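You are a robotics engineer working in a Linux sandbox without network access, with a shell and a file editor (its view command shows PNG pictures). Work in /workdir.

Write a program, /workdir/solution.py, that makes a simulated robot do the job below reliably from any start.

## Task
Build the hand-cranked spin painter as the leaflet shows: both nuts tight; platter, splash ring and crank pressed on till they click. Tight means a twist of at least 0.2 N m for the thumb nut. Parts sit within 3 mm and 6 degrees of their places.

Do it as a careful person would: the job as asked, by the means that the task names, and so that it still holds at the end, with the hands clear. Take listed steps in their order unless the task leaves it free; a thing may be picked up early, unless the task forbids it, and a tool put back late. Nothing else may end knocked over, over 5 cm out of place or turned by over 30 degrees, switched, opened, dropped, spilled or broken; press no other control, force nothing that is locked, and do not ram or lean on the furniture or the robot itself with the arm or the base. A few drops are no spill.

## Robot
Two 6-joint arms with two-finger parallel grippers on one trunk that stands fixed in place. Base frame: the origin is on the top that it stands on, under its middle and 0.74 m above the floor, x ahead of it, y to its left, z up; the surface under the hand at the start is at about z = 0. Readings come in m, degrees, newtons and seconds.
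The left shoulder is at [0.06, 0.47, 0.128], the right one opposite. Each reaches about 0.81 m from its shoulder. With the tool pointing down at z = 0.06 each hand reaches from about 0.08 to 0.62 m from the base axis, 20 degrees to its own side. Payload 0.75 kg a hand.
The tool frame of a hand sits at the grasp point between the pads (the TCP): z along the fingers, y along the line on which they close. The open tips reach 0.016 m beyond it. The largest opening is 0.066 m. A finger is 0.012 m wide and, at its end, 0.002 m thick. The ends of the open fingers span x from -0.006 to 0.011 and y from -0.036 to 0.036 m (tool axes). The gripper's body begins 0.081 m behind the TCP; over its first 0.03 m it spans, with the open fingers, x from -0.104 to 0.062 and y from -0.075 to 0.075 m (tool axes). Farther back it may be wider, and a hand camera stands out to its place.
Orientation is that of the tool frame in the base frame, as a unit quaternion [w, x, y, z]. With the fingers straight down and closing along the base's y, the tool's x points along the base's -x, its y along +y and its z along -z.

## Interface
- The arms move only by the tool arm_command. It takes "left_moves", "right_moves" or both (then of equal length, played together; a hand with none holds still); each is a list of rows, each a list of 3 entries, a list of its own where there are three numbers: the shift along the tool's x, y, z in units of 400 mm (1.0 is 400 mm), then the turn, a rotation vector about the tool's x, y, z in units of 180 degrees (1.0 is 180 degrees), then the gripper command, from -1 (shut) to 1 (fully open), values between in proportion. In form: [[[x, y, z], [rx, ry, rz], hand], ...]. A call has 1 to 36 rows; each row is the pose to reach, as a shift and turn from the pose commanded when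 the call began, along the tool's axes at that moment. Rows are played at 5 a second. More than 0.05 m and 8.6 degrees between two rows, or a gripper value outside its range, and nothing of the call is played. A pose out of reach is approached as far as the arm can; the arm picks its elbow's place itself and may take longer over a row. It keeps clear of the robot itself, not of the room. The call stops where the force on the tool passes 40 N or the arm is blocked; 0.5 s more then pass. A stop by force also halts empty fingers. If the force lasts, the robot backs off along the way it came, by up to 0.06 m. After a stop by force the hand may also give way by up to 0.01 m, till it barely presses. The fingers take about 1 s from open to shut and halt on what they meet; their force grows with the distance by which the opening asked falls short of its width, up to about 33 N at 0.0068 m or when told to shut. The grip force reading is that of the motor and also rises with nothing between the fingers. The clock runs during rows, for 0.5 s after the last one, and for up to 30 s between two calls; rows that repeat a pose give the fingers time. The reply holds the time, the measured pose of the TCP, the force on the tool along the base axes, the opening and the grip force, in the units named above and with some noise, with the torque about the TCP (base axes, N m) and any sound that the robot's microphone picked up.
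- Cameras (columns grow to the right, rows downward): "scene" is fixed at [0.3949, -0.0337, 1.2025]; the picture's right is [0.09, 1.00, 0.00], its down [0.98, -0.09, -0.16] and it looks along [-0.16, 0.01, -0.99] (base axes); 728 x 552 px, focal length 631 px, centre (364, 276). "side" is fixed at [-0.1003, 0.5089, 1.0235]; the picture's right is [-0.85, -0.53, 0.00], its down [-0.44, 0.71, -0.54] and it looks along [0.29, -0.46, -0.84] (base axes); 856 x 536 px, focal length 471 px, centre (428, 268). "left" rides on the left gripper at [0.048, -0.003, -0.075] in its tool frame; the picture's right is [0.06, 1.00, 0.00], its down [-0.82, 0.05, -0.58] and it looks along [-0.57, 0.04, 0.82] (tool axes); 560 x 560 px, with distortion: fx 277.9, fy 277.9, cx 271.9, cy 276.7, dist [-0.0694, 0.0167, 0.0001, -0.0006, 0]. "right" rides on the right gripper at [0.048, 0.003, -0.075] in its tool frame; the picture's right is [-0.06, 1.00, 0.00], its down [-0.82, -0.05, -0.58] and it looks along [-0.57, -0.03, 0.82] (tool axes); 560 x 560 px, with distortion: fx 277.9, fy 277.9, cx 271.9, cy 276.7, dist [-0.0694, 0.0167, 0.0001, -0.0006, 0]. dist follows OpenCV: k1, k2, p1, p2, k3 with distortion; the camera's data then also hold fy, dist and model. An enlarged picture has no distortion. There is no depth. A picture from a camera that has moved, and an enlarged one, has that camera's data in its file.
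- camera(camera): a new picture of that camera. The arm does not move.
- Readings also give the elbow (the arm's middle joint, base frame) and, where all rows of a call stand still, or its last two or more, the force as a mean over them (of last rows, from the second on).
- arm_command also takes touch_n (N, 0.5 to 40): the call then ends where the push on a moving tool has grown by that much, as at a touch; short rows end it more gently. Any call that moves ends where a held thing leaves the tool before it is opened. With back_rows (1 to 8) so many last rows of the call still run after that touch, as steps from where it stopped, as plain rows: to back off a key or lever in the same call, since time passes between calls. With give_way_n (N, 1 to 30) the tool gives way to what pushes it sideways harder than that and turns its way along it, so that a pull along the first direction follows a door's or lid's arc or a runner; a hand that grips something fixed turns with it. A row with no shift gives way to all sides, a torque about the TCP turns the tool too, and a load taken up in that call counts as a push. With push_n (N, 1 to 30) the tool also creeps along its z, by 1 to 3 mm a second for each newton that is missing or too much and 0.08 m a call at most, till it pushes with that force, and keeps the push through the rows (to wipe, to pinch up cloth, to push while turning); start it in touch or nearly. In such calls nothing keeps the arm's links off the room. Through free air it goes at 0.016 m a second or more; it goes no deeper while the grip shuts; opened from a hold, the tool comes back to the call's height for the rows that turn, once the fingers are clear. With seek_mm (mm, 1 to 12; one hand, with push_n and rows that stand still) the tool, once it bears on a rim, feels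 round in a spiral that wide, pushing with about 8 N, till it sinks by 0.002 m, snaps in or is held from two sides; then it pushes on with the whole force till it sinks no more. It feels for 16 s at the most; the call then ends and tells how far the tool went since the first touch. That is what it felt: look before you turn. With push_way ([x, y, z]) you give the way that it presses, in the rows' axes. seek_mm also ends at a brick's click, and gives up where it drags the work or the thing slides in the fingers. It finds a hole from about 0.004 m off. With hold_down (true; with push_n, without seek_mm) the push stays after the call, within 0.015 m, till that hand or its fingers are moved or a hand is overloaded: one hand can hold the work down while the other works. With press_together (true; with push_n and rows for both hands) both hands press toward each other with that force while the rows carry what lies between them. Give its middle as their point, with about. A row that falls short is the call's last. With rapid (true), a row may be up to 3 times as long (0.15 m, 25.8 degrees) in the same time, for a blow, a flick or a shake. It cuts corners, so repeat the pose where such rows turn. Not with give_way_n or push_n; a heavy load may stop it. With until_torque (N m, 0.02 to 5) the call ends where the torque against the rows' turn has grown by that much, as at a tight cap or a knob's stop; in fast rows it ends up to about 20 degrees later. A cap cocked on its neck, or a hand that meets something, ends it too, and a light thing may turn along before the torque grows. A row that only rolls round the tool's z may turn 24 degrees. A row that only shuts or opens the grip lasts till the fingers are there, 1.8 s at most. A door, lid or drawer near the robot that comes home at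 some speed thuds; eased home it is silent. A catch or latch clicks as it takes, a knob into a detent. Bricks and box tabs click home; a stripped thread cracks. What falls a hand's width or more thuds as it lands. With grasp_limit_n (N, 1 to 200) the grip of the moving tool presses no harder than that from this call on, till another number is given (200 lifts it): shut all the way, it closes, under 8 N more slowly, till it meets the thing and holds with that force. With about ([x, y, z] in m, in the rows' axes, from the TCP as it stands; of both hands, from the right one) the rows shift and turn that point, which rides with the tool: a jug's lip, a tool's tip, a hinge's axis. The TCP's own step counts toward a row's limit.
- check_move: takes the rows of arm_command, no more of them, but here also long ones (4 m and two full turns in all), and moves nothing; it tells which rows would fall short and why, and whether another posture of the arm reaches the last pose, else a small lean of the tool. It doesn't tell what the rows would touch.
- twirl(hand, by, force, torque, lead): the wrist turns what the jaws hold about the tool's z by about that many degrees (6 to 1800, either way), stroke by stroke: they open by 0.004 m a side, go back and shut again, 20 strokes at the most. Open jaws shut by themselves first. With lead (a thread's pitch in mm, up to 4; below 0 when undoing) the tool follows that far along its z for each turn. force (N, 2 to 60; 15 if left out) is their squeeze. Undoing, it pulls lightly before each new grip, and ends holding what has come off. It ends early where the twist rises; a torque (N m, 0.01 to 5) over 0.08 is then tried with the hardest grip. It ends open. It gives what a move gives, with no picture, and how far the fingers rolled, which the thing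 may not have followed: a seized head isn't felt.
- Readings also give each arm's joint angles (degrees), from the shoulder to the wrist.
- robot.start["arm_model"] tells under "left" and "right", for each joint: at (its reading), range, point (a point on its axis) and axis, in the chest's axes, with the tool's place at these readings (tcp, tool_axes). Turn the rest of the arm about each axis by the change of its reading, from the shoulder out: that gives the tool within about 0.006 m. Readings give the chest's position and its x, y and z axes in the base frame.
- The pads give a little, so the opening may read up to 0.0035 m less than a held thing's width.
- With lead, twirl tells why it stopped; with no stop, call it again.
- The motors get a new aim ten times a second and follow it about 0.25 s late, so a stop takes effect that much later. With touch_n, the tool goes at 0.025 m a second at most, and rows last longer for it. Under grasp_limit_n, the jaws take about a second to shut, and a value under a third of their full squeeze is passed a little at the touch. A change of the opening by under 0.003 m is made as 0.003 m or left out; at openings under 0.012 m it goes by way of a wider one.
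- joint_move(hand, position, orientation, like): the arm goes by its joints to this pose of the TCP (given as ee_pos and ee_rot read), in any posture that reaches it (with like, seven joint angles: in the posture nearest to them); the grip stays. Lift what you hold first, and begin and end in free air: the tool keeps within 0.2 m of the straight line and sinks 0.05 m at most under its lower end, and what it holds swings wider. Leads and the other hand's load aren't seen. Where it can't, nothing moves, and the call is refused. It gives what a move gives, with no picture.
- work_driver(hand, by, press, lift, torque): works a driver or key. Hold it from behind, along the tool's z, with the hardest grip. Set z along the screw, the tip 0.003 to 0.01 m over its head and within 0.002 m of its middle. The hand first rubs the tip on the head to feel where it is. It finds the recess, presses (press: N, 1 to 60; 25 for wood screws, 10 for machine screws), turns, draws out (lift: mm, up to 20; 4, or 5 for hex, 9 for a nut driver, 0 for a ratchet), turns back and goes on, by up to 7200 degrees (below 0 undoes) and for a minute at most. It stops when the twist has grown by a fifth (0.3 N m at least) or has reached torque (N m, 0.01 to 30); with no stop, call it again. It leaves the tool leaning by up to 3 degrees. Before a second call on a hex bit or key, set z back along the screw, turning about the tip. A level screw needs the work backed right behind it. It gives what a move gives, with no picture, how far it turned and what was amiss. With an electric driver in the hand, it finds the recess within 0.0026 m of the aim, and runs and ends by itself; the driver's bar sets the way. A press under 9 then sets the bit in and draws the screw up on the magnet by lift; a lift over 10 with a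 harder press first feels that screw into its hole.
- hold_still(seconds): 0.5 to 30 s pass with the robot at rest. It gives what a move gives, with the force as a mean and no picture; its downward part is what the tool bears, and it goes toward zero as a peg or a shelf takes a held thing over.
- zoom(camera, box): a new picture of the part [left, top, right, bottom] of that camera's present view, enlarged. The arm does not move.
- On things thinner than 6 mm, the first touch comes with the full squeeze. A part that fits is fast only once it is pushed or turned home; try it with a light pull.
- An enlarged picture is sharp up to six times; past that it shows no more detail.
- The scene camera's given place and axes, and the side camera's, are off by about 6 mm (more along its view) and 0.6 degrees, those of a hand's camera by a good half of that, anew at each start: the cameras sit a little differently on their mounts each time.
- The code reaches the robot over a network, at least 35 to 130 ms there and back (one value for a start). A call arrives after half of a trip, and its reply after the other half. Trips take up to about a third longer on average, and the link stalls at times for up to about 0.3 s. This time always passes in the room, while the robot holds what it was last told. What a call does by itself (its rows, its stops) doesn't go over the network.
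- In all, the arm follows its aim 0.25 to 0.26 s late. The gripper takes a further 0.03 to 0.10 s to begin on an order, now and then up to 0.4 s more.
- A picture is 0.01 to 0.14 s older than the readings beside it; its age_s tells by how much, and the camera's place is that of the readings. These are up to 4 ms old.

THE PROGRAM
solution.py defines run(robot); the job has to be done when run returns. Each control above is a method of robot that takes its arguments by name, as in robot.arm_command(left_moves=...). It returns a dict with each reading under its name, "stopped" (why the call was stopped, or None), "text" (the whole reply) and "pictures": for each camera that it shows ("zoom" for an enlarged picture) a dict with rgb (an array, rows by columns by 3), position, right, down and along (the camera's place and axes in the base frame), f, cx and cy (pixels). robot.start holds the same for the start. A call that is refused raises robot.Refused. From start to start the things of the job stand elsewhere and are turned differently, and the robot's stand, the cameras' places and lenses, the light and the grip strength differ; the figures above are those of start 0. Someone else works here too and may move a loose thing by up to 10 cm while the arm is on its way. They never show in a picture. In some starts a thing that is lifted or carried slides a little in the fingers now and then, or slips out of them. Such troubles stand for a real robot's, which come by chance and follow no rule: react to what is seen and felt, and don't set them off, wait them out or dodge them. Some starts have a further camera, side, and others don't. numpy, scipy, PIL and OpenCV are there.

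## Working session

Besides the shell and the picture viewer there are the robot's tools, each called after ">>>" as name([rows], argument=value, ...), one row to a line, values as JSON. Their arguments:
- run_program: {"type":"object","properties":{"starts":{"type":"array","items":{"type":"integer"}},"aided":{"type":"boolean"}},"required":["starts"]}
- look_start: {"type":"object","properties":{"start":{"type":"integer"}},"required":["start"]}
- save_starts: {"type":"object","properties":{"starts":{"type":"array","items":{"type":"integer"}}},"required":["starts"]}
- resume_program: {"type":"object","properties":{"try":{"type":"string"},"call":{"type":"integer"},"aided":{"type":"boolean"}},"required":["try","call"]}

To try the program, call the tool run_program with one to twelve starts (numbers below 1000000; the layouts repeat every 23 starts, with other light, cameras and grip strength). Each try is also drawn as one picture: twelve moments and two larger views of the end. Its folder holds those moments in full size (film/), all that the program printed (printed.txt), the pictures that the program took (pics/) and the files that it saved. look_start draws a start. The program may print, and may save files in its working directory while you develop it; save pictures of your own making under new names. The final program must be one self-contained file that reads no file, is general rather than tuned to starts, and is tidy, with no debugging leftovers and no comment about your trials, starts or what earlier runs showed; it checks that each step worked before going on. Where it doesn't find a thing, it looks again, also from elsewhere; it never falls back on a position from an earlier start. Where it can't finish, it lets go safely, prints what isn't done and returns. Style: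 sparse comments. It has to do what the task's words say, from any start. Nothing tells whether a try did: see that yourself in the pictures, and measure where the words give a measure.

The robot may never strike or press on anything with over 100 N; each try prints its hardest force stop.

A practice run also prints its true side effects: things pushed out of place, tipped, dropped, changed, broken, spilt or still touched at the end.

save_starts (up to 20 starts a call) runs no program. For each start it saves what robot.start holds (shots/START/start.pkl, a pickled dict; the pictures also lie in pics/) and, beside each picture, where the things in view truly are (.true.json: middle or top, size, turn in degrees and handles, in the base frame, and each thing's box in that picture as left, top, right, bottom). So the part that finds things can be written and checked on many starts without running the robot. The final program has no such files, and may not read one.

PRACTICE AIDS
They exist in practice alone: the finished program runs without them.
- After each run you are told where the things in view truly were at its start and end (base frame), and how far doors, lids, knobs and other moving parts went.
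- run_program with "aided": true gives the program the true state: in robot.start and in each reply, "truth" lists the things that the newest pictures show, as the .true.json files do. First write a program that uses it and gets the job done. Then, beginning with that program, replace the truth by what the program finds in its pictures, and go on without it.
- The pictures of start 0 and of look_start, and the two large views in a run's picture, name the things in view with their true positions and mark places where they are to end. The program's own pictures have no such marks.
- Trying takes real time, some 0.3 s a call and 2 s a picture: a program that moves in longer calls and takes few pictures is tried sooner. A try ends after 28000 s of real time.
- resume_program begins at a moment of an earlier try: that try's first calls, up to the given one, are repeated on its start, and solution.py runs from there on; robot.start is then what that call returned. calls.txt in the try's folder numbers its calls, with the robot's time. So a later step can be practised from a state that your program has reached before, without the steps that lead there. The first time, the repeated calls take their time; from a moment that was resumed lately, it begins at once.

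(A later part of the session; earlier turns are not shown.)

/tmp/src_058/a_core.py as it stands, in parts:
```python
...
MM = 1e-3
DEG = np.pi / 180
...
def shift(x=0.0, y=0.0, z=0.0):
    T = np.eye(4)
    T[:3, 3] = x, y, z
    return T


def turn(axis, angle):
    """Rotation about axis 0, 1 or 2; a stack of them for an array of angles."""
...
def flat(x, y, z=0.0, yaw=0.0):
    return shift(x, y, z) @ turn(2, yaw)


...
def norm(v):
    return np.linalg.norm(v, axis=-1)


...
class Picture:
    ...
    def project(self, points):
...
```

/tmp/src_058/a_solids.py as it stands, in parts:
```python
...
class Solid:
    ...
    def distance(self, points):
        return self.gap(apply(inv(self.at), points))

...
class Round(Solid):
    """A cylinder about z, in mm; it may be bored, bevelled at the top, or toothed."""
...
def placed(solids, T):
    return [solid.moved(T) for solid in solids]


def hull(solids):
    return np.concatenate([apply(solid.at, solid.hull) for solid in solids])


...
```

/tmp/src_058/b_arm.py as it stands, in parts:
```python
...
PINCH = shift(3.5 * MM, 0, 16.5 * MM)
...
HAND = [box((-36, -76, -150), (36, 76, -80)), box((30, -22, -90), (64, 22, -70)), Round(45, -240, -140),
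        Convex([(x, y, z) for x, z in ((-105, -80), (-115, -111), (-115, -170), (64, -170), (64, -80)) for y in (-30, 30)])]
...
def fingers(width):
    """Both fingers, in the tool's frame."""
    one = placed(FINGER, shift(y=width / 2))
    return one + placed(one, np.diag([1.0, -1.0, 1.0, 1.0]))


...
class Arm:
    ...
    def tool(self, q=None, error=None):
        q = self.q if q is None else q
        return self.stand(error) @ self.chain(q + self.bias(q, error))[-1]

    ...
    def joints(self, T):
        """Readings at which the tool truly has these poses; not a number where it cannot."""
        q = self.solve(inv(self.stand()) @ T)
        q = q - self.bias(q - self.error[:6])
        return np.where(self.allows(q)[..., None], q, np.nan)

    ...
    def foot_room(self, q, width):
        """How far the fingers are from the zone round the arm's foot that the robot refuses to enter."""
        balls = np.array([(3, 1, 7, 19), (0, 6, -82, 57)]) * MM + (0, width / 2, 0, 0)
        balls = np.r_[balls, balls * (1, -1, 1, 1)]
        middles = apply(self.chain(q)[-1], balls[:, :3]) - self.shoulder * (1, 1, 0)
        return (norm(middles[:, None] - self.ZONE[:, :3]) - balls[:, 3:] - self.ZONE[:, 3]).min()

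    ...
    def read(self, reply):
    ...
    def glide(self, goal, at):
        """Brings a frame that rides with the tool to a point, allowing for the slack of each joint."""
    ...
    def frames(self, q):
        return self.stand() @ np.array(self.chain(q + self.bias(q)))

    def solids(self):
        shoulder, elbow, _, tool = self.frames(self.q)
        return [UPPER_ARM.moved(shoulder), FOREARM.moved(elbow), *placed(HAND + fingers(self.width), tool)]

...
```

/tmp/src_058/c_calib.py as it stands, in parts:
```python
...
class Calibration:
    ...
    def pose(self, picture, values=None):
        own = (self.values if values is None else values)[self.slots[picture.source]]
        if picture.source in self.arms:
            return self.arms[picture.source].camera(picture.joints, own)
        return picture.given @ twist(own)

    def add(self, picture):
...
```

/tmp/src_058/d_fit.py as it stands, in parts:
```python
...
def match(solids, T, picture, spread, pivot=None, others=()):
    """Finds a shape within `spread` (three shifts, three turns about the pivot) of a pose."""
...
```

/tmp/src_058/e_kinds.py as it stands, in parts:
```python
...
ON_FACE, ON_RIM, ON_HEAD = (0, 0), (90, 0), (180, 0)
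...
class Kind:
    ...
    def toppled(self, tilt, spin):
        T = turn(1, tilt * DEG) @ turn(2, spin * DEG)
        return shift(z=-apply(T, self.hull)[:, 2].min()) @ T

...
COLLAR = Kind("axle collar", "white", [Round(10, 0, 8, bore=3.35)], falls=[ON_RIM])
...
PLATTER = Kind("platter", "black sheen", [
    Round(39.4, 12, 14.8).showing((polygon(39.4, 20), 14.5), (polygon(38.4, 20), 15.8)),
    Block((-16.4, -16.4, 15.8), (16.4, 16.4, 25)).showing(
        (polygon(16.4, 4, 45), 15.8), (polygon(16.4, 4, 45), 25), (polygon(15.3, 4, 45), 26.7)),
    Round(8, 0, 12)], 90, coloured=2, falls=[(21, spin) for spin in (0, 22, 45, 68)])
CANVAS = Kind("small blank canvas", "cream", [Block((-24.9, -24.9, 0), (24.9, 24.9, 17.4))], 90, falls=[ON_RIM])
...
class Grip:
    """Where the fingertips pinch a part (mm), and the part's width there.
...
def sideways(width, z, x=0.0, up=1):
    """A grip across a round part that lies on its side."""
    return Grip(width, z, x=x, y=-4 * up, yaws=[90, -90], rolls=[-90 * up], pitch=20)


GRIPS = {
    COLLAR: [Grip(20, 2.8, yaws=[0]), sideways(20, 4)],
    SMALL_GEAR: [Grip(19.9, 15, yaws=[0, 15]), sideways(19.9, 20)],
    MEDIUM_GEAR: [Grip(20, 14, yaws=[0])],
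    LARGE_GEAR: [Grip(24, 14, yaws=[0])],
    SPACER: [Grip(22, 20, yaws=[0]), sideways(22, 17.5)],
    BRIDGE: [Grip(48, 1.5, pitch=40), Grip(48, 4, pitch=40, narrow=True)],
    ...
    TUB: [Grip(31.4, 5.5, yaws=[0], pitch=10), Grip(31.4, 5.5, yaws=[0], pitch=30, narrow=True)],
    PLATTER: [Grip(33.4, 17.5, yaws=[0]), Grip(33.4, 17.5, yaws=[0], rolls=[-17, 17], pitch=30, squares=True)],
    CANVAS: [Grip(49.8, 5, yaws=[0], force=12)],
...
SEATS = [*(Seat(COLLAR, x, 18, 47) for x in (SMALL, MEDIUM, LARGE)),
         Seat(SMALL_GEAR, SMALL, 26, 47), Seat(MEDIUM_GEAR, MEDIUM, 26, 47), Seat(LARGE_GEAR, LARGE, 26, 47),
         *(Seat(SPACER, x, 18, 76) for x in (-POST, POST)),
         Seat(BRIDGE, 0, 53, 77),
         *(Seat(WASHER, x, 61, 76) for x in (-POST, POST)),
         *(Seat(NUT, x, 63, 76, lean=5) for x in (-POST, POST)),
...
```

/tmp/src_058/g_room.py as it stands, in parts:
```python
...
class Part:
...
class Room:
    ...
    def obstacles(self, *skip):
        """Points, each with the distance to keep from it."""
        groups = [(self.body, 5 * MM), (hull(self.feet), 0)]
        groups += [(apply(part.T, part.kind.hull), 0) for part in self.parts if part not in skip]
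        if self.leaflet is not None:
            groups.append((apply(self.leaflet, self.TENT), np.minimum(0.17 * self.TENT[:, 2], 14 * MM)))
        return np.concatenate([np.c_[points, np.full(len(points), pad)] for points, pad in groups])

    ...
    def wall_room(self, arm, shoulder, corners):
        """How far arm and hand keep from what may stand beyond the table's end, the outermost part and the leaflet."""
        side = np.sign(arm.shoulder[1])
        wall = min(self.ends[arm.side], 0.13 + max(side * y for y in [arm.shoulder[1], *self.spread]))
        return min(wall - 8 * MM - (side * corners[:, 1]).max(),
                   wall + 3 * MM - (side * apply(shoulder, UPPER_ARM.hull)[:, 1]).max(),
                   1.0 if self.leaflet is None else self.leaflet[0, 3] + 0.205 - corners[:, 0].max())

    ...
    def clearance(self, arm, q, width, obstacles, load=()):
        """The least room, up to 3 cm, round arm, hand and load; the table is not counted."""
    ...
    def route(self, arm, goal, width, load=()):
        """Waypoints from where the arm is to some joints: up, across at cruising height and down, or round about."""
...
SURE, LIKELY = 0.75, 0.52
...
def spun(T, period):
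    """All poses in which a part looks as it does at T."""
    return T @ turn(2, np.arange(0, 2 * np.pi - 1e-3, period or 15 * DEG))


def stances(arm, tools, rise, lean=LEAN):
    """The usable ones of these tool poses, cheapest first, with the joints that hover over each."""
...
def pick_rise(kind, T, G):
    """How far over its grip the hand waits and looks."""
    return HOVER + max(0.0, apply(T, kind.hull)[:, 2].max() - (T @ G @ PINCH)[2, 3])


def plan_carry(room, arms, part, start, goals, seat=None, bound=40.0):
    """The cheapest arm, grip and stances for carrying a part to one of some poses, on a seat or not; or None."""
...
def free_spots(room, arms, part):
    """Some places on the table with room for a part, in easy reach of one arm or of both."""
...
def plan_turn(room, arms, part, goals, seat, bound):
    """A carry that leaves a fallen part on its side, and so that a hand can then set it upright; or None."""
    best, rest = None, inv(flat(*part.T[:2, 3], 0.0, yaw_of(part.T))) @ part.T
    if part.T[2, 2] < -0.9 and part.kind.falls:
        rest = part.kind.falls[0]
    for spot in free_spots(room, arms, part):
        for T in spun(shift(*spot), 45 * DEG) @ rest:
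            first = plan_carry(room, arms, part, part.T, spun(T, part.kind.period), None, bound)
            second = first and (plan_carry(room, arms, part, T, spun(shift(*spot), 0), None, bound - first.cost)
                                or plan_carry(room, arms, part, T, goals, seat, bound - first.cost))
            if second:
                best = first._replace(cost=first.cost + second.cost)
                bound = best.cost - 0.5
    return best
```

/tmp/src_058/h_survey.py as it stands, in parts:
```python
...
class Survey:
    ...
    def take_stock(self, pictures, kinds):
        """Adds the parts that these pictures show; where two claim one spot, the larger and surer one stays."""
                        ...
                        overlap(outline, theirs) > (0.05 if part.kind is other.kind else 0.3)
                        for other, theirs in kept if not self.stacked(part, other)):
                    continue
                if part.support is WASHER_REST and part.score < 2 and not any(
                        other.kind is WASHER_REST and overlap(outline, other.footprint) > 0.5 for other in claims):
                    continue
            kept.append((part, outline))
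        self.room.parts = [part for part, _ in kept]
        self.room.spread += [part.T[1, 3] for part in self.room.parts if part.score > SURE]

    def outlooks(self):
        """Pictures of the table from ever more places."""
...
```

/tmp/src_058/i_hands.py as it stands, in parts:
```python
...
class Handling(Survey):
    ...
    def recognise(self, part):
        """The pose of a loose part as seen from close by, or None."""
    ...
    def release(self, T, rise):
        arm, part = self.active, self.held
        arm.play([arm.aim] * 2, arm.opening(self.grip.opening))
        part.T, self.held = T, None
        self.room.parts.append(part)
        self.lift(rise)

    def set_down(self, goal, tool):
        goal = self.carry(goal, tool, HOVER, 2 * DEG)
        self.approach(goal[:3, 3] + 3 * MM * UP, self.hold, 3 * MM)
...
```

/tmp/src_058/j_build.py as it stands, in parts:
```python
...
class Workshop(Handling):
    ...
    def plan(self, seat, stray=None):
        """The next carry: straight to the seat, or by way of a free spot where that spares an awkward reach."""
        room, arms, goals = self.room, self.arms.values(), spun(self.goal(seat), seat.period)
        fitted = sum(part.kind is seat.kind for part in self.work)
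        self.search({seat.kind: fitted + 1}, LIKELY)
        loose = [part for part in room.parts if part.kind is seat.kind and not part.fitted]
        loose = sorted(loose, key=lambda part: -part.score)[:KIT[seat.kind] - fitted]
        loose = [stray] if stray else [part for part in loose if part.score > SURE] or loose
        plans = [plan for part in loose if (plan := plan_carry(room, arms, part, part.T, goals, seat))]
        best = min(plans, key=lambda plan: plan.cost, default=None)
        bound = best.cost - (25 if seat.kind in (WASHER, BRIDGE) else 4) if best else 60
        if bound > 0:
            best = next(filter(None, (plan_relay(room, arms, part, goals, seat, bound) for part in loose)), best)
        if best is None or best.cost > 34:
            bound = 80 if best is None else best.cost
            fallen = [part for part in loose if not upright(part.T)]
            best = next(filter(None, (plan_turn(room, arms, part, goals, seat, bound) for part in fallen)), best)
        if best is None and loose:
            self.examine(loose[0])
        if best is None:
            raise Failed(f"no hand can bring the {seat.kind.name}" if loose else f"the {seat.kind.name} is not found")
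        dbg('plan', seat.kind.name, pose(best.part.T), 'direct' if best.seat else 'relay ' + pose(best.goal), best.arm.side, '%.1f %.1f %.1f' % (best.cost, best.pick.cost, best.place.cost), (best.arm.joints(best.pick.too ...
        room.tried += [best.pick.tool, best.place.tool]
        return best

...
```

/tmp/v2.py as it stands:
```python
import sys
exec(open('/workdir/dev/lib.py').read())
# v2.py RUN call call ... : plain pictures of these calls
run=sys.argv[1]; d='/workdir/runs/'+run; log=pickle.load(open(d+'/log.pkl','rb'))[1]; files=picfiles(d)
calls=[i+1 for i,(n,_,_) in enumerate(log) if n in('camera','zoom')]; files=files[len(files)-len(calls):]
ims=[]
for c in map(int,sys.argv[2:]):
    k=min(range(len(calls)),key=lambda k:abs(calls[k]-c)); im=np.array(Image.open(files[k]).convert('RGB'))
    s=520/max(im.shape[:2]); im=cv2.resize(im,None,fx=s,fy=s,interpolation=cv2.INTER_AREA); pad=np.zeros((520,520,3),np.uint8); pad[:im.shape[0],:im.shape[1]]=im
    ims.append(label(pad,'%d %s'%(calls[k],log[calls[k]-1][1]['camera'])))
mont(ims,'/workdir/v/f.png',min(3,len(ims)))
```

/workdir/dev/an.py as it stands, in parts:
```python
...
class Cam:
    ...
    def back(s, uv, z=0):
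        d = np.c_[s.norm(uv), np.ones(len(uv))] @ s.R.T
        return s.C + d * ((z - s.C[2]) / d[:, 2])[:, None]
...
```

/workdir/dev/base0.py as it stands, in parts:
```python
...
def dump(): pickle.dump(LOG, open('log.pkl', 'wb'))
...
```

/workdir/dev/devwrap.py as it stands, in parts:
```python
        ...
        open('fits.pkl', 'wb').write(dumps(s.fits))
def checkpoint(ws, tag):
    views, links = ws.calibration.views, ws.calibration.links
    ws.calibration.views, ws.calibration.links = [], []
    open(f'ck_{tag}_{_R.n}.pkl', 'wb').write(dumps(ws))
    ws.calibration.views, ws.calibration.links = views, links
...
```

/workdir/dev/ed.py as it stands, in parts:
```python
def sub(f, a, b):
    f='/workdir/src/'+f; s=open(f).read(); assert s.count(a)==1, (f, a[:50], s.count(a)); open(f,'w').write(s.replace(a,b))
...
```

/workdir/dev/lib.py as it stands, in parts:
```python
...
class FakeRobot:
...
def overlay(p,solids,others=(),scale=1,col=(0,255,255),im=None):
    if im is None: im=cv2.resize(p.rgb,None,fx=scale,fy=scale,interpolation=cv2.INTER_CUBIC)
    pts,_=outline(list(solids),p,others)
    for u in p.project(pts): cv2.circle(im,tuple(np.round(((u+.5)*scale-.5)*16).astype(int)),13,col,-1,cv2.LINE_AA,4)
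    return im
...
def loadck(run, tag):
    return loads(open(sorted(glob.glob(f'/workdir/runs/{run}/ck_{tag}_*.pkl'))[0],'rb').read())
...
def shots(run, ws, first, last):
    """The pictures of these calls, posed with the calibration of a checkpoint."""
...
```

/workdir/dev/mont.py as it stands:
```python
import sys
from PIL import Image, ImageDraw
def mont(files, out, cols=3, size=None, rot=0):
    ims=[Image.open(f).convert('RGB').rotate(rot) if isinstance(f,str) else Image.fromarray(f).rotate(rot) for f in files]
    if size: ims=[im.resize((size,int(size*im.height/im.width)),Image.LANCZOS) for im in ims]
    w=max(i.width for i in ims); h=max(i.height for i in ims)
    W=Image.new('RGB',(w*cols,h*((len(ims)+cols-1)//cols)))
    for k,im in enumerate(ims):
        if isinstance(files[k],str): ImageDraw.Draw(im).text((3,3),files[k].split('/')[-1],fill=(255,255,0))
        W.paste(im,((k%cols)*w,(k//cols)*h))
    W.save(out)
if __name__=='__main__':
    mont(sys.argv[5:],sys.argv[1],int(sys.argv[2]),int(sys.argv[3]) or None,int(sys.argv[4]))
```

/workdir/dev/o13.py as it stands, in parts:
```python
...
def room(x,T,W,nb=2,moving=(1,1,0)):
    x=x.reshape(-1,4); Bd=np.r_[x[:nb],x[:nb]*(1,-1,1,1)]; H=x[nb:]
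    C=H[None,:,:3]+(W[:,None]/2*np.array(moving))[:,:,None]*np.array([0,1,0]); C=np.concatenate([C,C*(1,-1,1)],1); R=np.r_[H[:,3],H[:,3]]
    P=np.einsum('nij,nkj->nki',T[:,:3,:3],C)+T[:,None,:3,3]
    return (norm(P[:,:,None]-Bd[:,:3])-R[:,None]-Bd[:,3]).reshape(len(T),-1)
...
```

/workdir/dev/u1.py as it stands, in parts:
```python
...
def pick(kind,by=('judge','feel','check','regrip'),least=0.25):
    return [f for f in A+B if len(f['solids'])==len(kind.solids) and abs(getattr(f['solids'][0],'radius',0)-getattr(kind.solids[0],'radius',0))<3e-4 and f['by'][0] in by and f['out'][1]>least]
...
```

```bash
cd /workdir/dev; export PYTHONPATH=.:$PYTHONPATH; cat > o22.py <<'EOF'
from lib import *
ws=loadck('058_start41',2); room=ws.room; arm=ws.arms['right']; print(room.ends, arm.error[:6]/DEG)
part=[p for p in room.parts if p.kind is COLLAR and not p.fitted]; print([(pose(p.T),p.score) for p in part]); part=part[0]
for p in room.parts:
    if norm((p.T-part.T)[:2,3])<0.2: print('near',p.kind.name,pose(p.T),p.score)
obs=room.obstacles(part); grip=GRIPS[COLLAR][0]; rows=[]
for G in grip.tools:
    tools=spun(part.T,0)@G
    for s in stances(arm,tools,pick_rise(COLLAR,part.T,G)):
        q=arm.joints(s.tool); sh,el,_,tool=arm.frames(q); w=grip.opening
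        hand=placed([*HAND,*fingers(w)],tool); near=obs[norm(obs[:,:3]-tool[:3,3])<0.26]
        g=[(x.distance(near[:,:3])-near[:,3]).min(initial=0.03) for x in hand]
        rows.append((min(room.clearance(arm,x,w,obs) for x in (q,s.hover))/MM,s.cost,arm.foot_room(q,w)/MM,arm.foot_room(s.hover,w)/MM,room.wall_room(arm,sh,hull(hand[:4]))/MM,min(g)/MM,np.argmin(g),np.arccos(-tool[2,2])/DEG,*(q/DEG)))
rows=np.array(sorted(rows,key=lambda r:-r[0])); np.set_printoptions(precision=1); print(len(rows)); print(rows[:14]); print(rows[np.argsort(-rows[:,2])][:10])
EOF
python o22.py; python /tmp/v2.py 058_start62 850 915 830
```

```text
{'left': np.float64(0.9000000000000002), 'right': np.float64(0.7840000000000001)} [ 0.04  0.1   0.08 -0.77  0.64 -5.07]
[('[126.7 -569.3 0.0 | 0.0 tilt 0.0]', np.float64(0.7830234807845299))]
near axle collar [126.7 -569.3 0.0 | 0.0 tilt 0.0] 0.7830234807845299
213
[[  -0.3    7.1   -0.3    5.6   22.     0.1    4.    40.   -34.5    4.   143.5  -12.4   70.6   -5.7]
 [  -0.4    4.     0.2    7.1    6.7    2.9    4.    30.   -44.3   -3.4  146.4   -7.1   65.7   -4.1]
 [  -4.1    4.5   -4.1    9.9    7.3    0.7    4.    20.   -63.7  -13.7  151.9    5.    60.7 -166.3]
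 [  -8.7    4.    -8.7    5.9    4.9   -1.9    4.    20.   -69.1  -14.7  152.8    8.7   60.  -159. ]
 [  -9.5    4.    -9.5    0.4   26.9    0.3    4.    30.   -37.1   -4.9  148.1  -11.3   64.6   -9.1]
 [ -10.6    1.8  -10.6    1.9   17.4    2.6    4.    20.   -46.7  -12.5  151.5   -5.9   59.6   -7.3]
 [ -12.8    7.1  -12.8   -2.3   54.2   -1.4    4.    40.   -26.3    2.1  146.4  -17.    68.8   -9.1]
 [ -13.     7.1    5.4   12.9   -2.9    2.     4.    40.   -42.6    5.3  141.4   -7.8   72.    -1.9]
 [ -14.6    3.6  -14.6    1.5    7.3   -2.1    4.    20.   -74.4  -16.3  154.3   12.3   59.1 -151.6]
 [ -15.8    0.4  -15.8    1.5    4.1    5.3    1.    10.   -54.1  -21.2  156.2   -1.3   54.    -2.6]
 [ -17.3    0.4  -10.4    6.5  -13.3    2.4    6.    10.   -57.9  -21.   156.1    1.1   54.1    7. ]
 [ -17.5    2.9  -17.5    0.2   34.3    0.1    4.    10.   -61.1  -23.2  157.4    3.5   54.7 -162.7]
 [ -19.2    1.8  -19.2   -3.9   32.8   -0.2    4.    20.   -41.   -13.9  152.8   -9.4   58.8  -14.3]
 [ -20.4    1.8   -3.3    7.5  -13.9    6.5    6.    20.   -52.5  -11.7  150.7   -2.3   60.1   -0.4]]
[[-124.7   16.    15.6   44.6  -90.4    3.9    6.    60.   -59.    22.7  130.6    1.6   85.8    5.7]
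 [ -97.    11.1   14.9   32.7  -72.8    2.8    6.    50.   -58.9   14.6  135.1    1.6   79.4    5.8]
 [-145.6   16.    14.4   44.  -107.3    1.7    6.    60.   -68.1   22.4  131.4    6.7   85.2    8.2]
 [ -82.4    7.1   14.2   24.7  -65.     2.1    6.    40.   -58.8    6.2  140.     1.5   73.     5.9]
 [-115.9   11.1   13.6   31.8  -89.     1.     6.    50.   -67.6   14.2  135.8    6.5   78.9    8.9]
 [ -65.     4.    13.4   18.2  -52.7    2.7    6.    30.   -58.6   -2.5  145.1    1.4   66.5    6.2]
 [ -98.     7.1   12.7   23.5  -78.5    0.     6.    40.   -66.8    5.8  140.6    6.2   72.5    9.9]
 [ -78.6    4.    11.9   16.8  -64.8   -0.     6.    30.   -65.7   -2.9  145.6    5.7   66.2   11.3]
 [-152.3   16.    11.2   40.4 -112.7   -1.1    6.    60.   -77.3   21.6  133.2   11.8   83.8   10.5]
 [ -89.1   16.    11.1   39.   -61.1    5.2    6.    60.   -49.8   22.6  131.    -3.5   85.5    3.1]]
```

View /workdir/v/f.png

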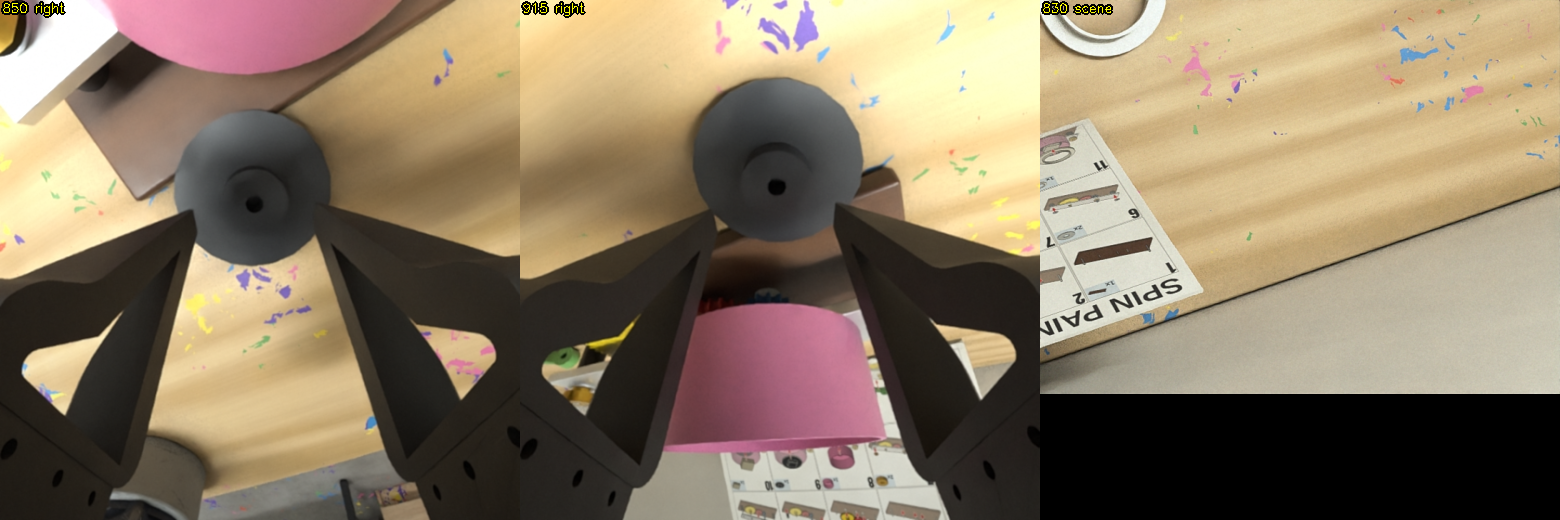

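```bash
cd /workdir/dev; export PYTHONPATH=.:$PYTHONPATH; ls -l --time-style=+%H:%M ../runs/058_*/film.png ../runs/058_*/dbg.txt | awk '{print $6,$7}' | tr '\n' ' '; echo; for r in 050 054 055 058; do grep -H "TROUBLE.*\(slipped\|left the fingers\|not seen in the\)" ../runs/${r}_*/dbg.txt | cut -c9-100; done; cat > /tmp/p.py <<'EOF'
from ed import *
sub('h_survey.py','for part in self.room.parts if part.score > SURE]\n\n    def outlooks','for part in self.room.parts if part.score > LIKELY]\n\n    def outlooks')
sub('e_kinds.py','COLLAR: [Grip(20, 2.8, yaws=[0]), sideways(20, 4)]','COLLAR: [Grip(20, 2.8, yaws=[0]), Grip(20, 2.8, yaws=[0], narrow=True), sideways(20, 4)]')
sub('e_kinds.py','SPACER: [Grip(22, 20, yaws=[0]), sideways(22, 17.5)]','SPACER: [Grip(22, 20, yaws=[0]), Grip(22, 20, yaws=[0], narrow=True), sideways(22, 17.5)]')
EOF
python /tmp/p.py; cat > o23.py <<'EOF'
from lib import *
ws=loadck('058_start41',2); ws.search=lambda *a:None; ws.room.spread+=[p.T[1,3] for p in ws.room.parts if p.score>LIKELY]; arm=ws.arms['right']; ws.room.tried=[]
for k in range(3):
    p=ws.plan(SEATS[2]); q=arm.joints(p.pick.tool); print('   narrow',p.grip.narrow,'foot %.1f %.1f'%(arm.foot_room(q,p.grip.opening)/MM,arm.foot_room(p.pick.hover,p.grip.opening)/MM),'lean %.0f'%(np.arccos(-p.pick.tool[2,2])/DEG))
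    arm.q=p.place.hover; way=ws.room.route(arm,p.pick.hover,p.grip.opening); print('   way',len(way))
ws=loadck('058_start62',14); pics=[shots('058_start62',ws,c,c)[-1] for c in (850,915) ]
pickle.dump([p.__dict__ for p in pics],open('/tmp/pl.pkl','wb'))
ims=[]
for p in pics:
    T=flat(0.184,-0.206,0.028)@turn(1,np.pi)
    T,s=match(PLATTER.solids[:1],T,p,[8*MM,8*MM,3*MM,10*DEG,10*DEG,9*DEG],T); print(pose(T),s,p.eye)
    S=900/p.rgb.shape[1]; im=overlay(p,placed([PLATTER.solids[0],Round(8,0,12),Round(14,0,12,bore=4)],T),scale=S)
    u=p.project(T[:3,3])*S; x,y=np.clip(u-260,0,380).astype(int); ims.append(np.clip(im[y:y+520,x:x+520]*1.0*1.6,0,255).astype(np.uint8))
mont(ims,'/workdir/v/f.png',2)
EOF
python o23.py
```

```text
00:06 ../runs/058_start122/dbg.txt 00:00 ../runs/058_start122/film.png 00:03 ../runs/058_start35/dbg.txt 00:00 ../runs/058_start35/film.png 23:39 ../runs/058_start41/dbg.txt 00:00 ../runs/058_start41/film.png 00:03 ../runs/058_start43/dbg.txt 00:00 ../runs/058_start43/film.png 00:13 ../runs/058_start44/dbg.txt 00:00 ../runs/058_start44/film.png 00:51 ../runs/058_start62/dbg.txt 00:00 ../runs/058_start62/film.png 
054_start14/dbg.txt: 313 TROUBLE the part slipped out of the fingers 
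054_start14/dbg.txt:1056 TROUBLE the splash tub has left the fingers 
058_start35/dbg.txt: 932 TROUBLE the platter has left the fingers 
058_start44/dbg.txt: 887 TROUBLE the part slipped out of the fingers 
058_start44/dbg.txt:1416 TROUBLE the crank is not seen in the fingers 
058_start62/dbg.txt: 816 TROUBLE the part slipped out of the fingers 
plan axle collar [126.7 -569.3 0.0 | 0.0 tilt 0.0] direct right 8.6 4.6 4.0 [-51.  -3. 145.  -3.  66.   1.] [ 43.  23. 103.   0.  84.   4.]
   narrow False foot 8.2 13.1 lean 30
   way 3
plan axle collar [126.7 -569.3 0.0 | 0.0 tilt 0.0] direct right 10.6 6.6 4.0 [-51.  -3. 145.  -3.  66.   1.] [ 50.  21. 106. -11.  81. -14.]
   narrow False foot 8.2 13.1 lean 30
   way 3
plan axle collar [126.7 -569.3 0.0 | 0.0 tilt 0.0] direct right 10.8 9.0 1.8 [-58. -12. 151.   1.  60.   6.] [ 43.  16. 110.   0.  73.   4.]
   narrow False foot 2.5 12.4 lean 20
   way 3
[182.5 -203.2 28.7 | 169.9 tilt 168.5] 0.7353138757852701 [ 0.2  -0.22  0.15]
[183.7 -203.1 28.0 | -173.4 tilt 175.6] 0.8440319775081153 [ 0.12 -0.18  0.12]
```

View /workdir/v/f.png

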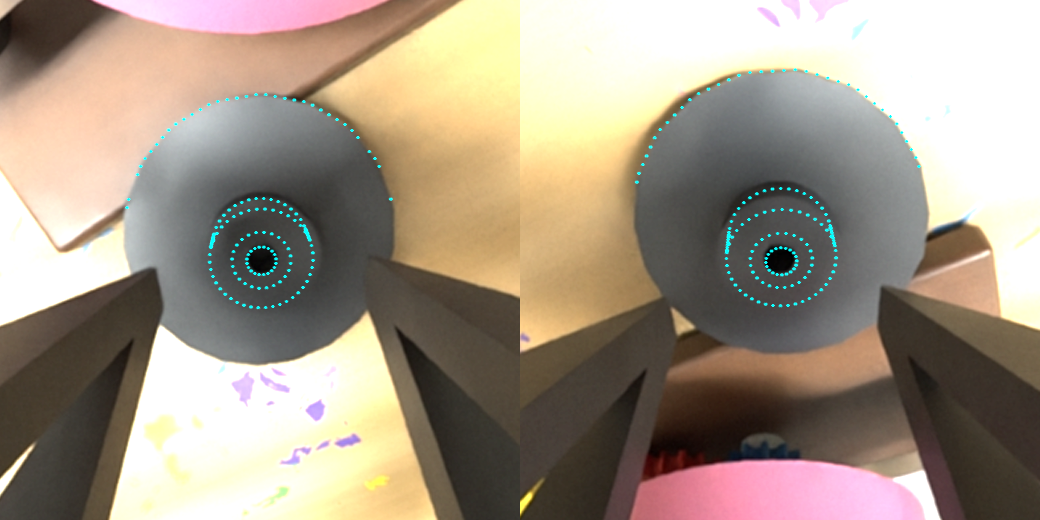

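```bash
cd /workdir/dev; export PYTHONPATH=.:$PYTHONPATH; cat mk.py; cat > /tmp/p.py <<'EOF'
from ed import *
sub('e_kinds.py','''    Round(8, 0, 12)], 90, coloured=2, falls=[(21, spin) for spin in (0, 22, 45, 68)])''','''    Round(14.9, 0, 12, bore=4.1)], 90, coloured=2, falls=[ON_HEAD])''')
sub('e_kinds.py','''rolls=[-17, 17], pitch=30, squares=True)],''','''rolls=[-17, 17], pitch=30, squares=True),
              Grip(29.8, 8, yaws=range(0, 90, 15), rolls=[180])],''')
sub('g_room.py','''        rest = part.kind.falls[0]''','''        rest = PLATTER.toppled(70, 0) if part.kind is PLATTER else part.kind.falls[0]''')
sub('i_hands.py','''        part.T, self.held = T, None
        self.room.parts.append(part)
''','''        part.T, self.held = T, None
        self.room.parts.append(part)
        if part.kind is PLATTER and T[2, 2] < 0.5:  # Stood on its rim, it sinks onto its hub as the fingers draw back.
            part.T = flat(*T[:2, 3] - 18 * MM * T[:2, 2])
            arm.glide((arm.tool() @ shift(z=-50 * MM) @ PINCH)[:3, 3], PINCH)
''')
EOF
python /tmp/p.py; cat > o24.py <<'EOF'
from lib import *
run='058_start62'; ws=loadck(run,14); ws.search=lambda *a:None; ws.room.tried=[]
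ws.room.parts=[p for p in ws.room.parts if p.kind is not PLATTER]; ws.upset.add(PLATTER)
t=time.time(); pics=shots(run,ws,820,834); ws.take_stock(pics,[PLATTER]); print('%.0fs'%(time.time()-t),[(pose(p.T),round(p.score,2)) for p in ws.room.parts if p.kind is PLATTER])
part=ws.part(PLATTER); T0=part.T.copy()
for c in (850,915):
    p=shots(run,ws,c,c)[-1]; ws.close_up=lambda *a:p; ws.hand_view=lambda *a:p; part.T=T0; t=time.time(); T=ws.recognise(part); print(T is not None,'%.0fs'%(time.time()-t))
for U in (T0, T if T is not None else T0, flat(0.3,0.1)@PLATTER.falls[0]):
    part.T=U; t=time.time()
    try:
        p=ws.plan(SEATS[14]); print('   %.0fs'%(time.time()-t),'leans',[round(np.arccos(-s.tool[2,2])/DEG) for s in (p.pick,p.place)],[round(ws.room.clearance(p.arm,p.arm.joints(s.tool),p.grip.opening,ws.room.obstacles(part))/MM,1) for s in (p.pick,p.place)])
    except Exception as e: print('no plan',repr(e),'%.0fs'%(time.time()-t))
EOF
python o24.py
```

```text
"""mk.py [last] | mk.py last run first [main]"""
import sys, glob, base64
a=sys.argv[1:]; last=int(a[0]) if a else 18
head="STATE, CALL, FIRST, LAST = None, 0, 0, %d\n"%last
if len(a)>2:
    f=sorted(glob.glob(f'/workdir/runs/{a[1]}/ck_{a[2]}_*.pkl'))[0]; call=int(f[:-4].split('_')[-1])
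    head="STATE, CALL, FIRST, LAST = %r, %d, %d, %d\n"%(base64.b64encode(open(f,'rb').read()).decode(),call,int(a[2].rstrip('abc')),last); print('resume',a[1],'call',call)
import os; main=os.environ.get("M","main")
open('/workdir/solution.py','w').write(''.join(open(f).read() for f in sorted(glob.glob('/workdir/src/*.py')))+open('/workdir/dev/devwrap.py').read()+head+open(f'/workdir/dev/{main}.py').read())
15s [('[182.2 -203.2 27.2 | 174.0 tilt 171.8]', np.float64(1.19)), ('[273.0 -160.6 78.2 | -131.0 tilt 168.2]', np.float64(0.43)), ('[5.0 -40.2 25.0 | -146.1 tilt 180.0]', np.float64(0.42))]
inspect platter [183.8 -204.5 33.1 | -141.3 tilt 169.6] 0.65 0.96 perched True
True 9s
inspect platter [181.6 -203.1 28.7 | -118.7 tilt 165.8] 0.50 0.96 perched True
True 11s
no plan AttributeError("'R' object has no attribute 'arm_command'") 12s
no plan AttributeError("'R' object has no attribute 'arm_command'") 13s
plan platter [300.0 100.0 25.0 | 180.0 tilt 180.0] relay [170.0 105.0 32.9 | 135.0 tilt 70.0] right 41.8 17.3 13.3 [ 83.  58.  51. -62.  76. 102.] [63. 42. 76. 59. 60. 75.]
   12s leans [60, 50] [np.float64(5.2), np.float64(2.8)]
```

```bash
cd /workdir/dev; export PYTHONPATH=.:$PYTHONPATH; cat > /tmp/p.py <<'EOF'
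from ed import *
open('/workdir/src/g_room.py','a').write('''

def plan_shift(room, arms, part, goals, seat):
    """A carry that takes an upturned part, just as it is, to a spot with room for turning it; or None."""
    for spot in free_spots(room, arms, part):
        first = plan_carry(room, arms, part, part.T, spun(shift(*spot) @ part.kind.toppled(*ON_HEAD), 0))
        if first and plan_turn(room, arms, Part(part.kind, first.goal), goals, seat, 80):
            return first
    return None
''')
sub('j_build.py','''        if best is None and loose:
''','''        if best is None and loose and loose[0].T[2, 2] < -0.9:
            best = plan_shift(room, arms, loose[0], goals, seat)
        if best is None and loose:
''')
EOF
python /tmp/p.py; tail -c 700 ../src/g_room.py | head -8; python o24.py 2>&1 | tail -7; cat > o25.py <<'EOF'
from lib import *
run='058_start62'; ws=loadck(run,14); log=FakeRobot('/workdir/runs/'+run).log
ws.room.parts=[p for p in ws.room.parts if p.kind is not PLATTER]; ws.upset.add(PLATTER)
n=820
for name,kw,r in log[:n]:
    for a in ws.arms.values():
        if a.side+'_ee_pos' in r: a.read(r)
for a in ws.arms.values(): a.aim=a.q.copy(); a.adrift=True; a.grip=1.0; a.sounds=[]; print(a.side,a.tool()[:3,3],a.width)
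ws.active=None; print([l[0] for l in log[815:821]])
import inspect
src=open('devwrap.py').read(); print(src[src.index('def checkpoint'):][:700])
pickle.dump(0,open('/tmp/x','wb')); globals()['WS']=ws
EOF
python o25.py; sed -n 1,45p devwrap.py
```

```text
first.cost)
                                or plan_carry(room, arms, part, T, goals, seat, bound - first.cost))
            if second:
                best = first._replace(cost=first.cost + second.cost)
                bound = best.cost - 0.5
    return best


True 11s
plan platter [182.2 -203.2 27.2 | 174.0 tilt 171.8] relay [170.0 105.0 25.0 | 60.0 tilt 180.0] right 2.0 1.6 0.4 [ 76.  -2. 134. -23.  47.  81.] [79. 45. 57.  0. 69.  1.]
   28s leans [18, 10] [np.float64(14.2), np.float64(30.0)]
plan platter [181.6 -203.1 28.7 | -118.7 tilt 165.8] relay [170.0 105.0 25.0 | -105.0 tilt 180.0] right 3.0 1.9 1.1 [ 79.   3. 129. -24.  56. -27.] [ 75.  49.  51.  10.  77. 116.]
   29s leans [21, 10] [np.float64(12.8), np.float64(30.0)]
plan platter [300.0 100.0 25.0 | 180.0 tilt 180.0] relay [170.0 105.0 32.9 | 135.0 tilt 70.0] right 41.8 17.3 13.3 [ 83.  58.  51. -62.  76. 102.] [63. 42. 76. 59. 60. 75.]
   12s leans [60, 50] [np.float64(5.2), np.float64(2.8)]
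left [0.36 0.41 0.24] 0.0658
right [ 0.36 -0.41  0.24] 0.0655
['arm_command', 'joint_move', 'arm_command', 'zoom', 'camera', 'camera']
def checkpoint(ws, tag):
    views, links = ws.calibration.views, ws.calibration.links
    ws.calibration.views, ws.calibration.links = [], []
    open(f'ck_{tag}_{_R.n}.pkl', 'wb').write(dumps(ws))
    ws.calibration.views, ws.calibration.links = views, links
_pic_init = Picture.__init__
def _pi(self, *a):
    _pic_init(self, *a); self.no = _R.npic if _R else 0; self.call = _R.n if _R else 0
Picture.__init__ = _pi
_match = match
def match(solids, T, picture, spread, pivot=None, others=()):
    out = _match(solids, T, picture, spread, pivot, others)
    f = sys._getframe(1); names = []
    while f: names.append(f.f_code.co_name); f = f.f_back
    if _R and 'sightings' not in names:
        b

import pickle, time, sys, os, io, base64, zlib, traceback
np.set_printoptions(precision=2, suppress=True, linewidth=220)
_LOGF = None
_R = None
def dbg(*a):
    global _LOGF
    if _LOGF is None: _LOGF = open('dbg.txt', 'w')
    print(f'{_R.n if _R else 0:4d}', *a, file=_LOGF, flush=True)
def pose(T): return '[%.1f %.1f %.1f | %.1f tilt %.1f]' % (*(T[:3, 3] / MM), yaw_of(T) / DEG, np.arccos(np.clip(T[2, 2], -1, 1)) / DEG)
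def six(d): return '(%.2f %.2f %.2f | %.2f %.2f %.2f)' % (*(d[:3] / MM), *(d[3:] / DEG))
def _named():
    out = {'K:' + k: v for k, v in globals().items() if isinstance(v, Kind)}
    out.update({'S:%d' % i: s for i, s in enumerate(SEATS)})
    out.update({'G:%s:%d' % (k.name, i): g for k, gs in GRIPS.items() for i, g in enumerate(gs)})
    out.update({'C:' + k: v for k, v in globals().items() if isinstance(v, type) and v.__module__ == Kind.__module__})
    out['robot'] = _R
    return out
def dumps(obj):
    ids = {id(v): k for k, v in _named().items() if v is not None}
    class P(pickle.Pickler):
        def persistent_id(s, o):
            if isinstance(o, np.ndarray) and o.ndim == 3 and o.shape[0] > 200 and o.shape[1] > 200: return 'none'
            return ids.get(id(o))
    f = io.BytesIO(); P(f).dump(obj); return zlib.compress(f.getvalue())
def loads(b):
    named = _named()
    class U(pickle.Unpickler):
        def persistent_load(s, k): return named.get(k)
    return U(io.BytesIO(zlib.decompress(b))).load()
class Recorder:
    def __init__(s, robot):
        global _R
        _R = s
        s._r, s.start, s.Refused, s.log, s.n, s.npic = robot, robot.start, robot.Refused, [], 0, 0
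        s.t = 0; s.fits = []; s.truths = []
    def __getattr__(s, name):
        def call(**kw):
            s.n += 1
            r = getattr(s._r, name)(**kw)
            s.t = r.get('time', s.t)
            if name in ('camera', 'zoom'):
                s.npic += 1
                if 'truth' in r: s.truths.append((s.n, s.npic, r['truth']))
            s.log.append((name, kw, {k: v for k, v in r.items() if k not in ('pictures', 'truth')}))
```

```bash
cd /workdir/dev; export PYTHONPATH=.:$PYTHONPATH; sed -i 's/^n=820/n=818/; /^import inspect/,$d' o25.py; echo "ws.calibration.views, ws.calibration.links = [], []; open('/workdir/runs/058_start62/ck_14a_818.pkl','wb').write(dumps(ws))" >> o25.py; python o25.py; python names.py; M=main python mk.py 15 058_start62 14a
```

```text
left [0.36 0.41 0.24] 0.0658
right [ 0.36 -0.41  0.24] 0.0655
['arm_command', 'joint_move', 'arm_command', 'zoom', 'camera', 'camera']
undefined set()
attrs set()
unused {'persistent_id', 'persistent_load', 'run'}
resume 058_start62 call 818
```

>>> resume_program(try="058_start62", call=818)

```text
start 62: the program ran to its end; ended at 1010 s after 0 calls; force stops 0; side effects: none; picture: runs/059_start62/film.png
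truly, at the start (base frame, m): spinner base middle [0.283, -0.308, 0.038], turned -88.0 degrees; axle collar middle [0.174, -0.366, 0.004], turned -65.0 degrees; axle collar middle [0.419, -0.669, 0.004], turned -108.0 degrees; axle collar middle [0.209, -0.594, 0.004], turned -160.0 degrees; large gear middle [0.411, -0.571, 0.026], turned -168.0 degrees; medium gear middle [0.266, -0.685, 0.013], turned -23.0 degrees; small gear middle [0.55, -0.566, 0.03], turned 125.0 degrees; bridge plate middle [0.402, -0.308, 0.02], turned -86.0 degrees; long spacer middle [0.133, -0.29, 0.018], turned 136.0 degrees; washer middle [0.476, -0.377, 0.014], turned -77.0 degrees; long spacer middle [0.098, -0.585, 0.018], turned -107.0 degrees; washer middle [0.488, -0.428, 0.014], turned -77.0 degrees; splash tub middle [0.253, -0.053, 0.028], turned -93.0 degrees; small blank canvas middle [0.375, 0.176, 0.009], turned 161.0 degrees; thumb nut middle [0.474, -0.266, 0.007], turned -4.0 degrees; thumb nut middle [0.496, -0.172, 0.007], turned 143.0 degrees
truly, at the end (base frame, m): spinner base middle [0.281, -0.312, 0.038], turned -87.0 degrees; axle collar middle [0.285, -0.378, 0.022], turned -78.0 degrees; axle collar middle [0.278, -0.253, 0.022], turned -27.0 degrees; axle collar middle [0.28, -0.298, 0.022], turned -65.0 degrees; large gear middle [0.285, -0.379, 0.052], turned -132.0 degrees; medium gear middle [0.281, -0.298, 0.039], turned 86.0 degrees; small gear middle [0.278, -0.253, 0.056], turned -116.0 degrees; bridge plate middle [0.281, -0.312, 0.061], turned -87.0 degrees; long spacer middle [0.273, -0.167, 0.035], turned 121.0 degrees; washer middle [0.289, -0.456, 0.062], turned 168.0 degrees; washer middle [0.273, -0.167, 0.062], turned -9.0 degrees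; splash tub middle [0.277, -0.254, 0.089], turned -136.0 degrees; small blank canvas middle [0.375, 0.176, 0.009], turned 161.0 degrees; thumb nut middle [0.274, -0.167, 0.069], turned -75.0 degrees; thumb nut middle [0.289, -0.456, 0.069], turned -114.0 degrees; platter middle [0.184, -0.206, 0.015], turned -173.0 degrees
14 ^^^^^^^^^^^^^^^^^^
AttributeError: 'NoneType' object has no attribute 'Refused'
```

```bash
cd /workdir/dev; export PYTHONPATH=.:$PYTHONPATH; sed -i 's/^ws.calibration.views, ws/import lib; lib._R=ws.robot=object()\nfor a in ws.arms.values(): a.robot=ws.robot\nws.calibration.views, ws/' o25.py; python o25.py; M=main python mk.py 15 058_start62 14a
```

```text
left [0.36 0.41 0.24] 0.0658
right [ 0.36 -0.41  0.24] 0.0655
['arm_command', 'joint_move', 'arm_command', 'zoom', 'camera', 'camera']
resume 058_start62 call 818
```

>>> resume_program(try="058_start62", call=818)

```text
start 62: the program ran to its end; ended at 1719 s after 297 calls; force stops 0; side effects: none; picture: runs/060_start62/film.png
truly, at the start (base frame, m): spinner base middle [0.283, -0.308, 0.038], turned -88.0 degrees; axle collar middle [0.174, -0.366, 0.004], turned -65.0 degrees; axle collar middle [0.419, -0.669, 0.004], turned -108.0 degrees; axle collar middle [0.209, -0.594, 0.004], turned -160.0 degrees; large gear middle [0.411, -0.571, 0.026], turned -168.0 degrees; medium gear middle [0.266, -0.685, 0.013], turned -23.0 degrees; small gear middle [0.55, -0.566, 0.03], turned 125.0 degrees; bridge plate middle [0.402, -0.308, 0.02], turned -86.0 degrees; long spacer middle [0.133, -0.29, 0.018], turned 136.0 degrees; washer middle [0.476, -0.377, 0.014], turned -77.0 degrees; long spacer middle [0.098, -0.585, 0.018], turned -107.0 degrees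; washer middle [0.488, -0.428, 0.014], turned -77.0 degrees; splash tub middle [0.253, -0.053, 0.028], turned -93.0 degrees; small blank canvas middle [0.375, 0.176, 0.009], turned 161.0 degrees; thumb nut middle [0.474, -0.266, 0.007], turned -4.0 degrees; thumb nut middle [0.496, -0.172, 0.007], turned 143.0 degrees
truly, at the end (base frame, m): spinner base middle [0.281, -0.312, 0.038], turned -87.0 degrees; large gear middle [0.285, -0.379, 0.052], turned -132.0 degrees; medium gear middle [0.281, -0.298, 0.039], turned 86.0 degrees; small gear middle [0.278, -0.253, 0.056], turned -116.0 degrees; bridge plate middle [0.281, -0.312, 0.061], turned -87.0 degrees; long spacer middle [0.273, -0.167, 0.035], turned 121.0 degrees; washer middle [0.289, -0.456, 0.062], turned 168.0 degrees; long spacer middle [0.29, -0.457, 0.035], turned 35.0 degrees; splash tub middle [0.277, -0.254, 0.089], turned -136.0 degrees; small blank canvas middle [0.375, 0.176, 0.009], turned 161.0 degrees; thumb nut middle [0.274, -0.167, 0.069], turned -75.0 degrees; thumb nut middle [0.289, -0.456, 0.069], turned -114.0 degrees; platter middle [0.183, -0.21, 0.015], turned -175.0 degrees; splash ring middle [0.422, -0.016, 0.012], turned 6.0 degrees; crank middle [0.299, -0.561, 0.01], turned -107.0 degrees; split cup middle [0.36, 0.42, 0.025], turned -84.0 degrees
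platter: the platter lies otherwise than it had seemed
platter: the platter was not where it had been seen
platter: the platter lies otherwise than it had seemed
platter: the platter lies otherwise than it had seemed
platter: the platter lies otherwise than it had seemed
platter: the platter lies otherwise than it had seemed
platter: the platter lies otherwise than it had seemed
platter: the platter was not where it had been seen
platter: the platter was not where it had been seen
platter: the platter lies otherwise than it had seemed
platter: the platter is not seen in the fingers
platter: the platter was not where it had been seen
GAVE UP 14
done 1716.7 1271
```

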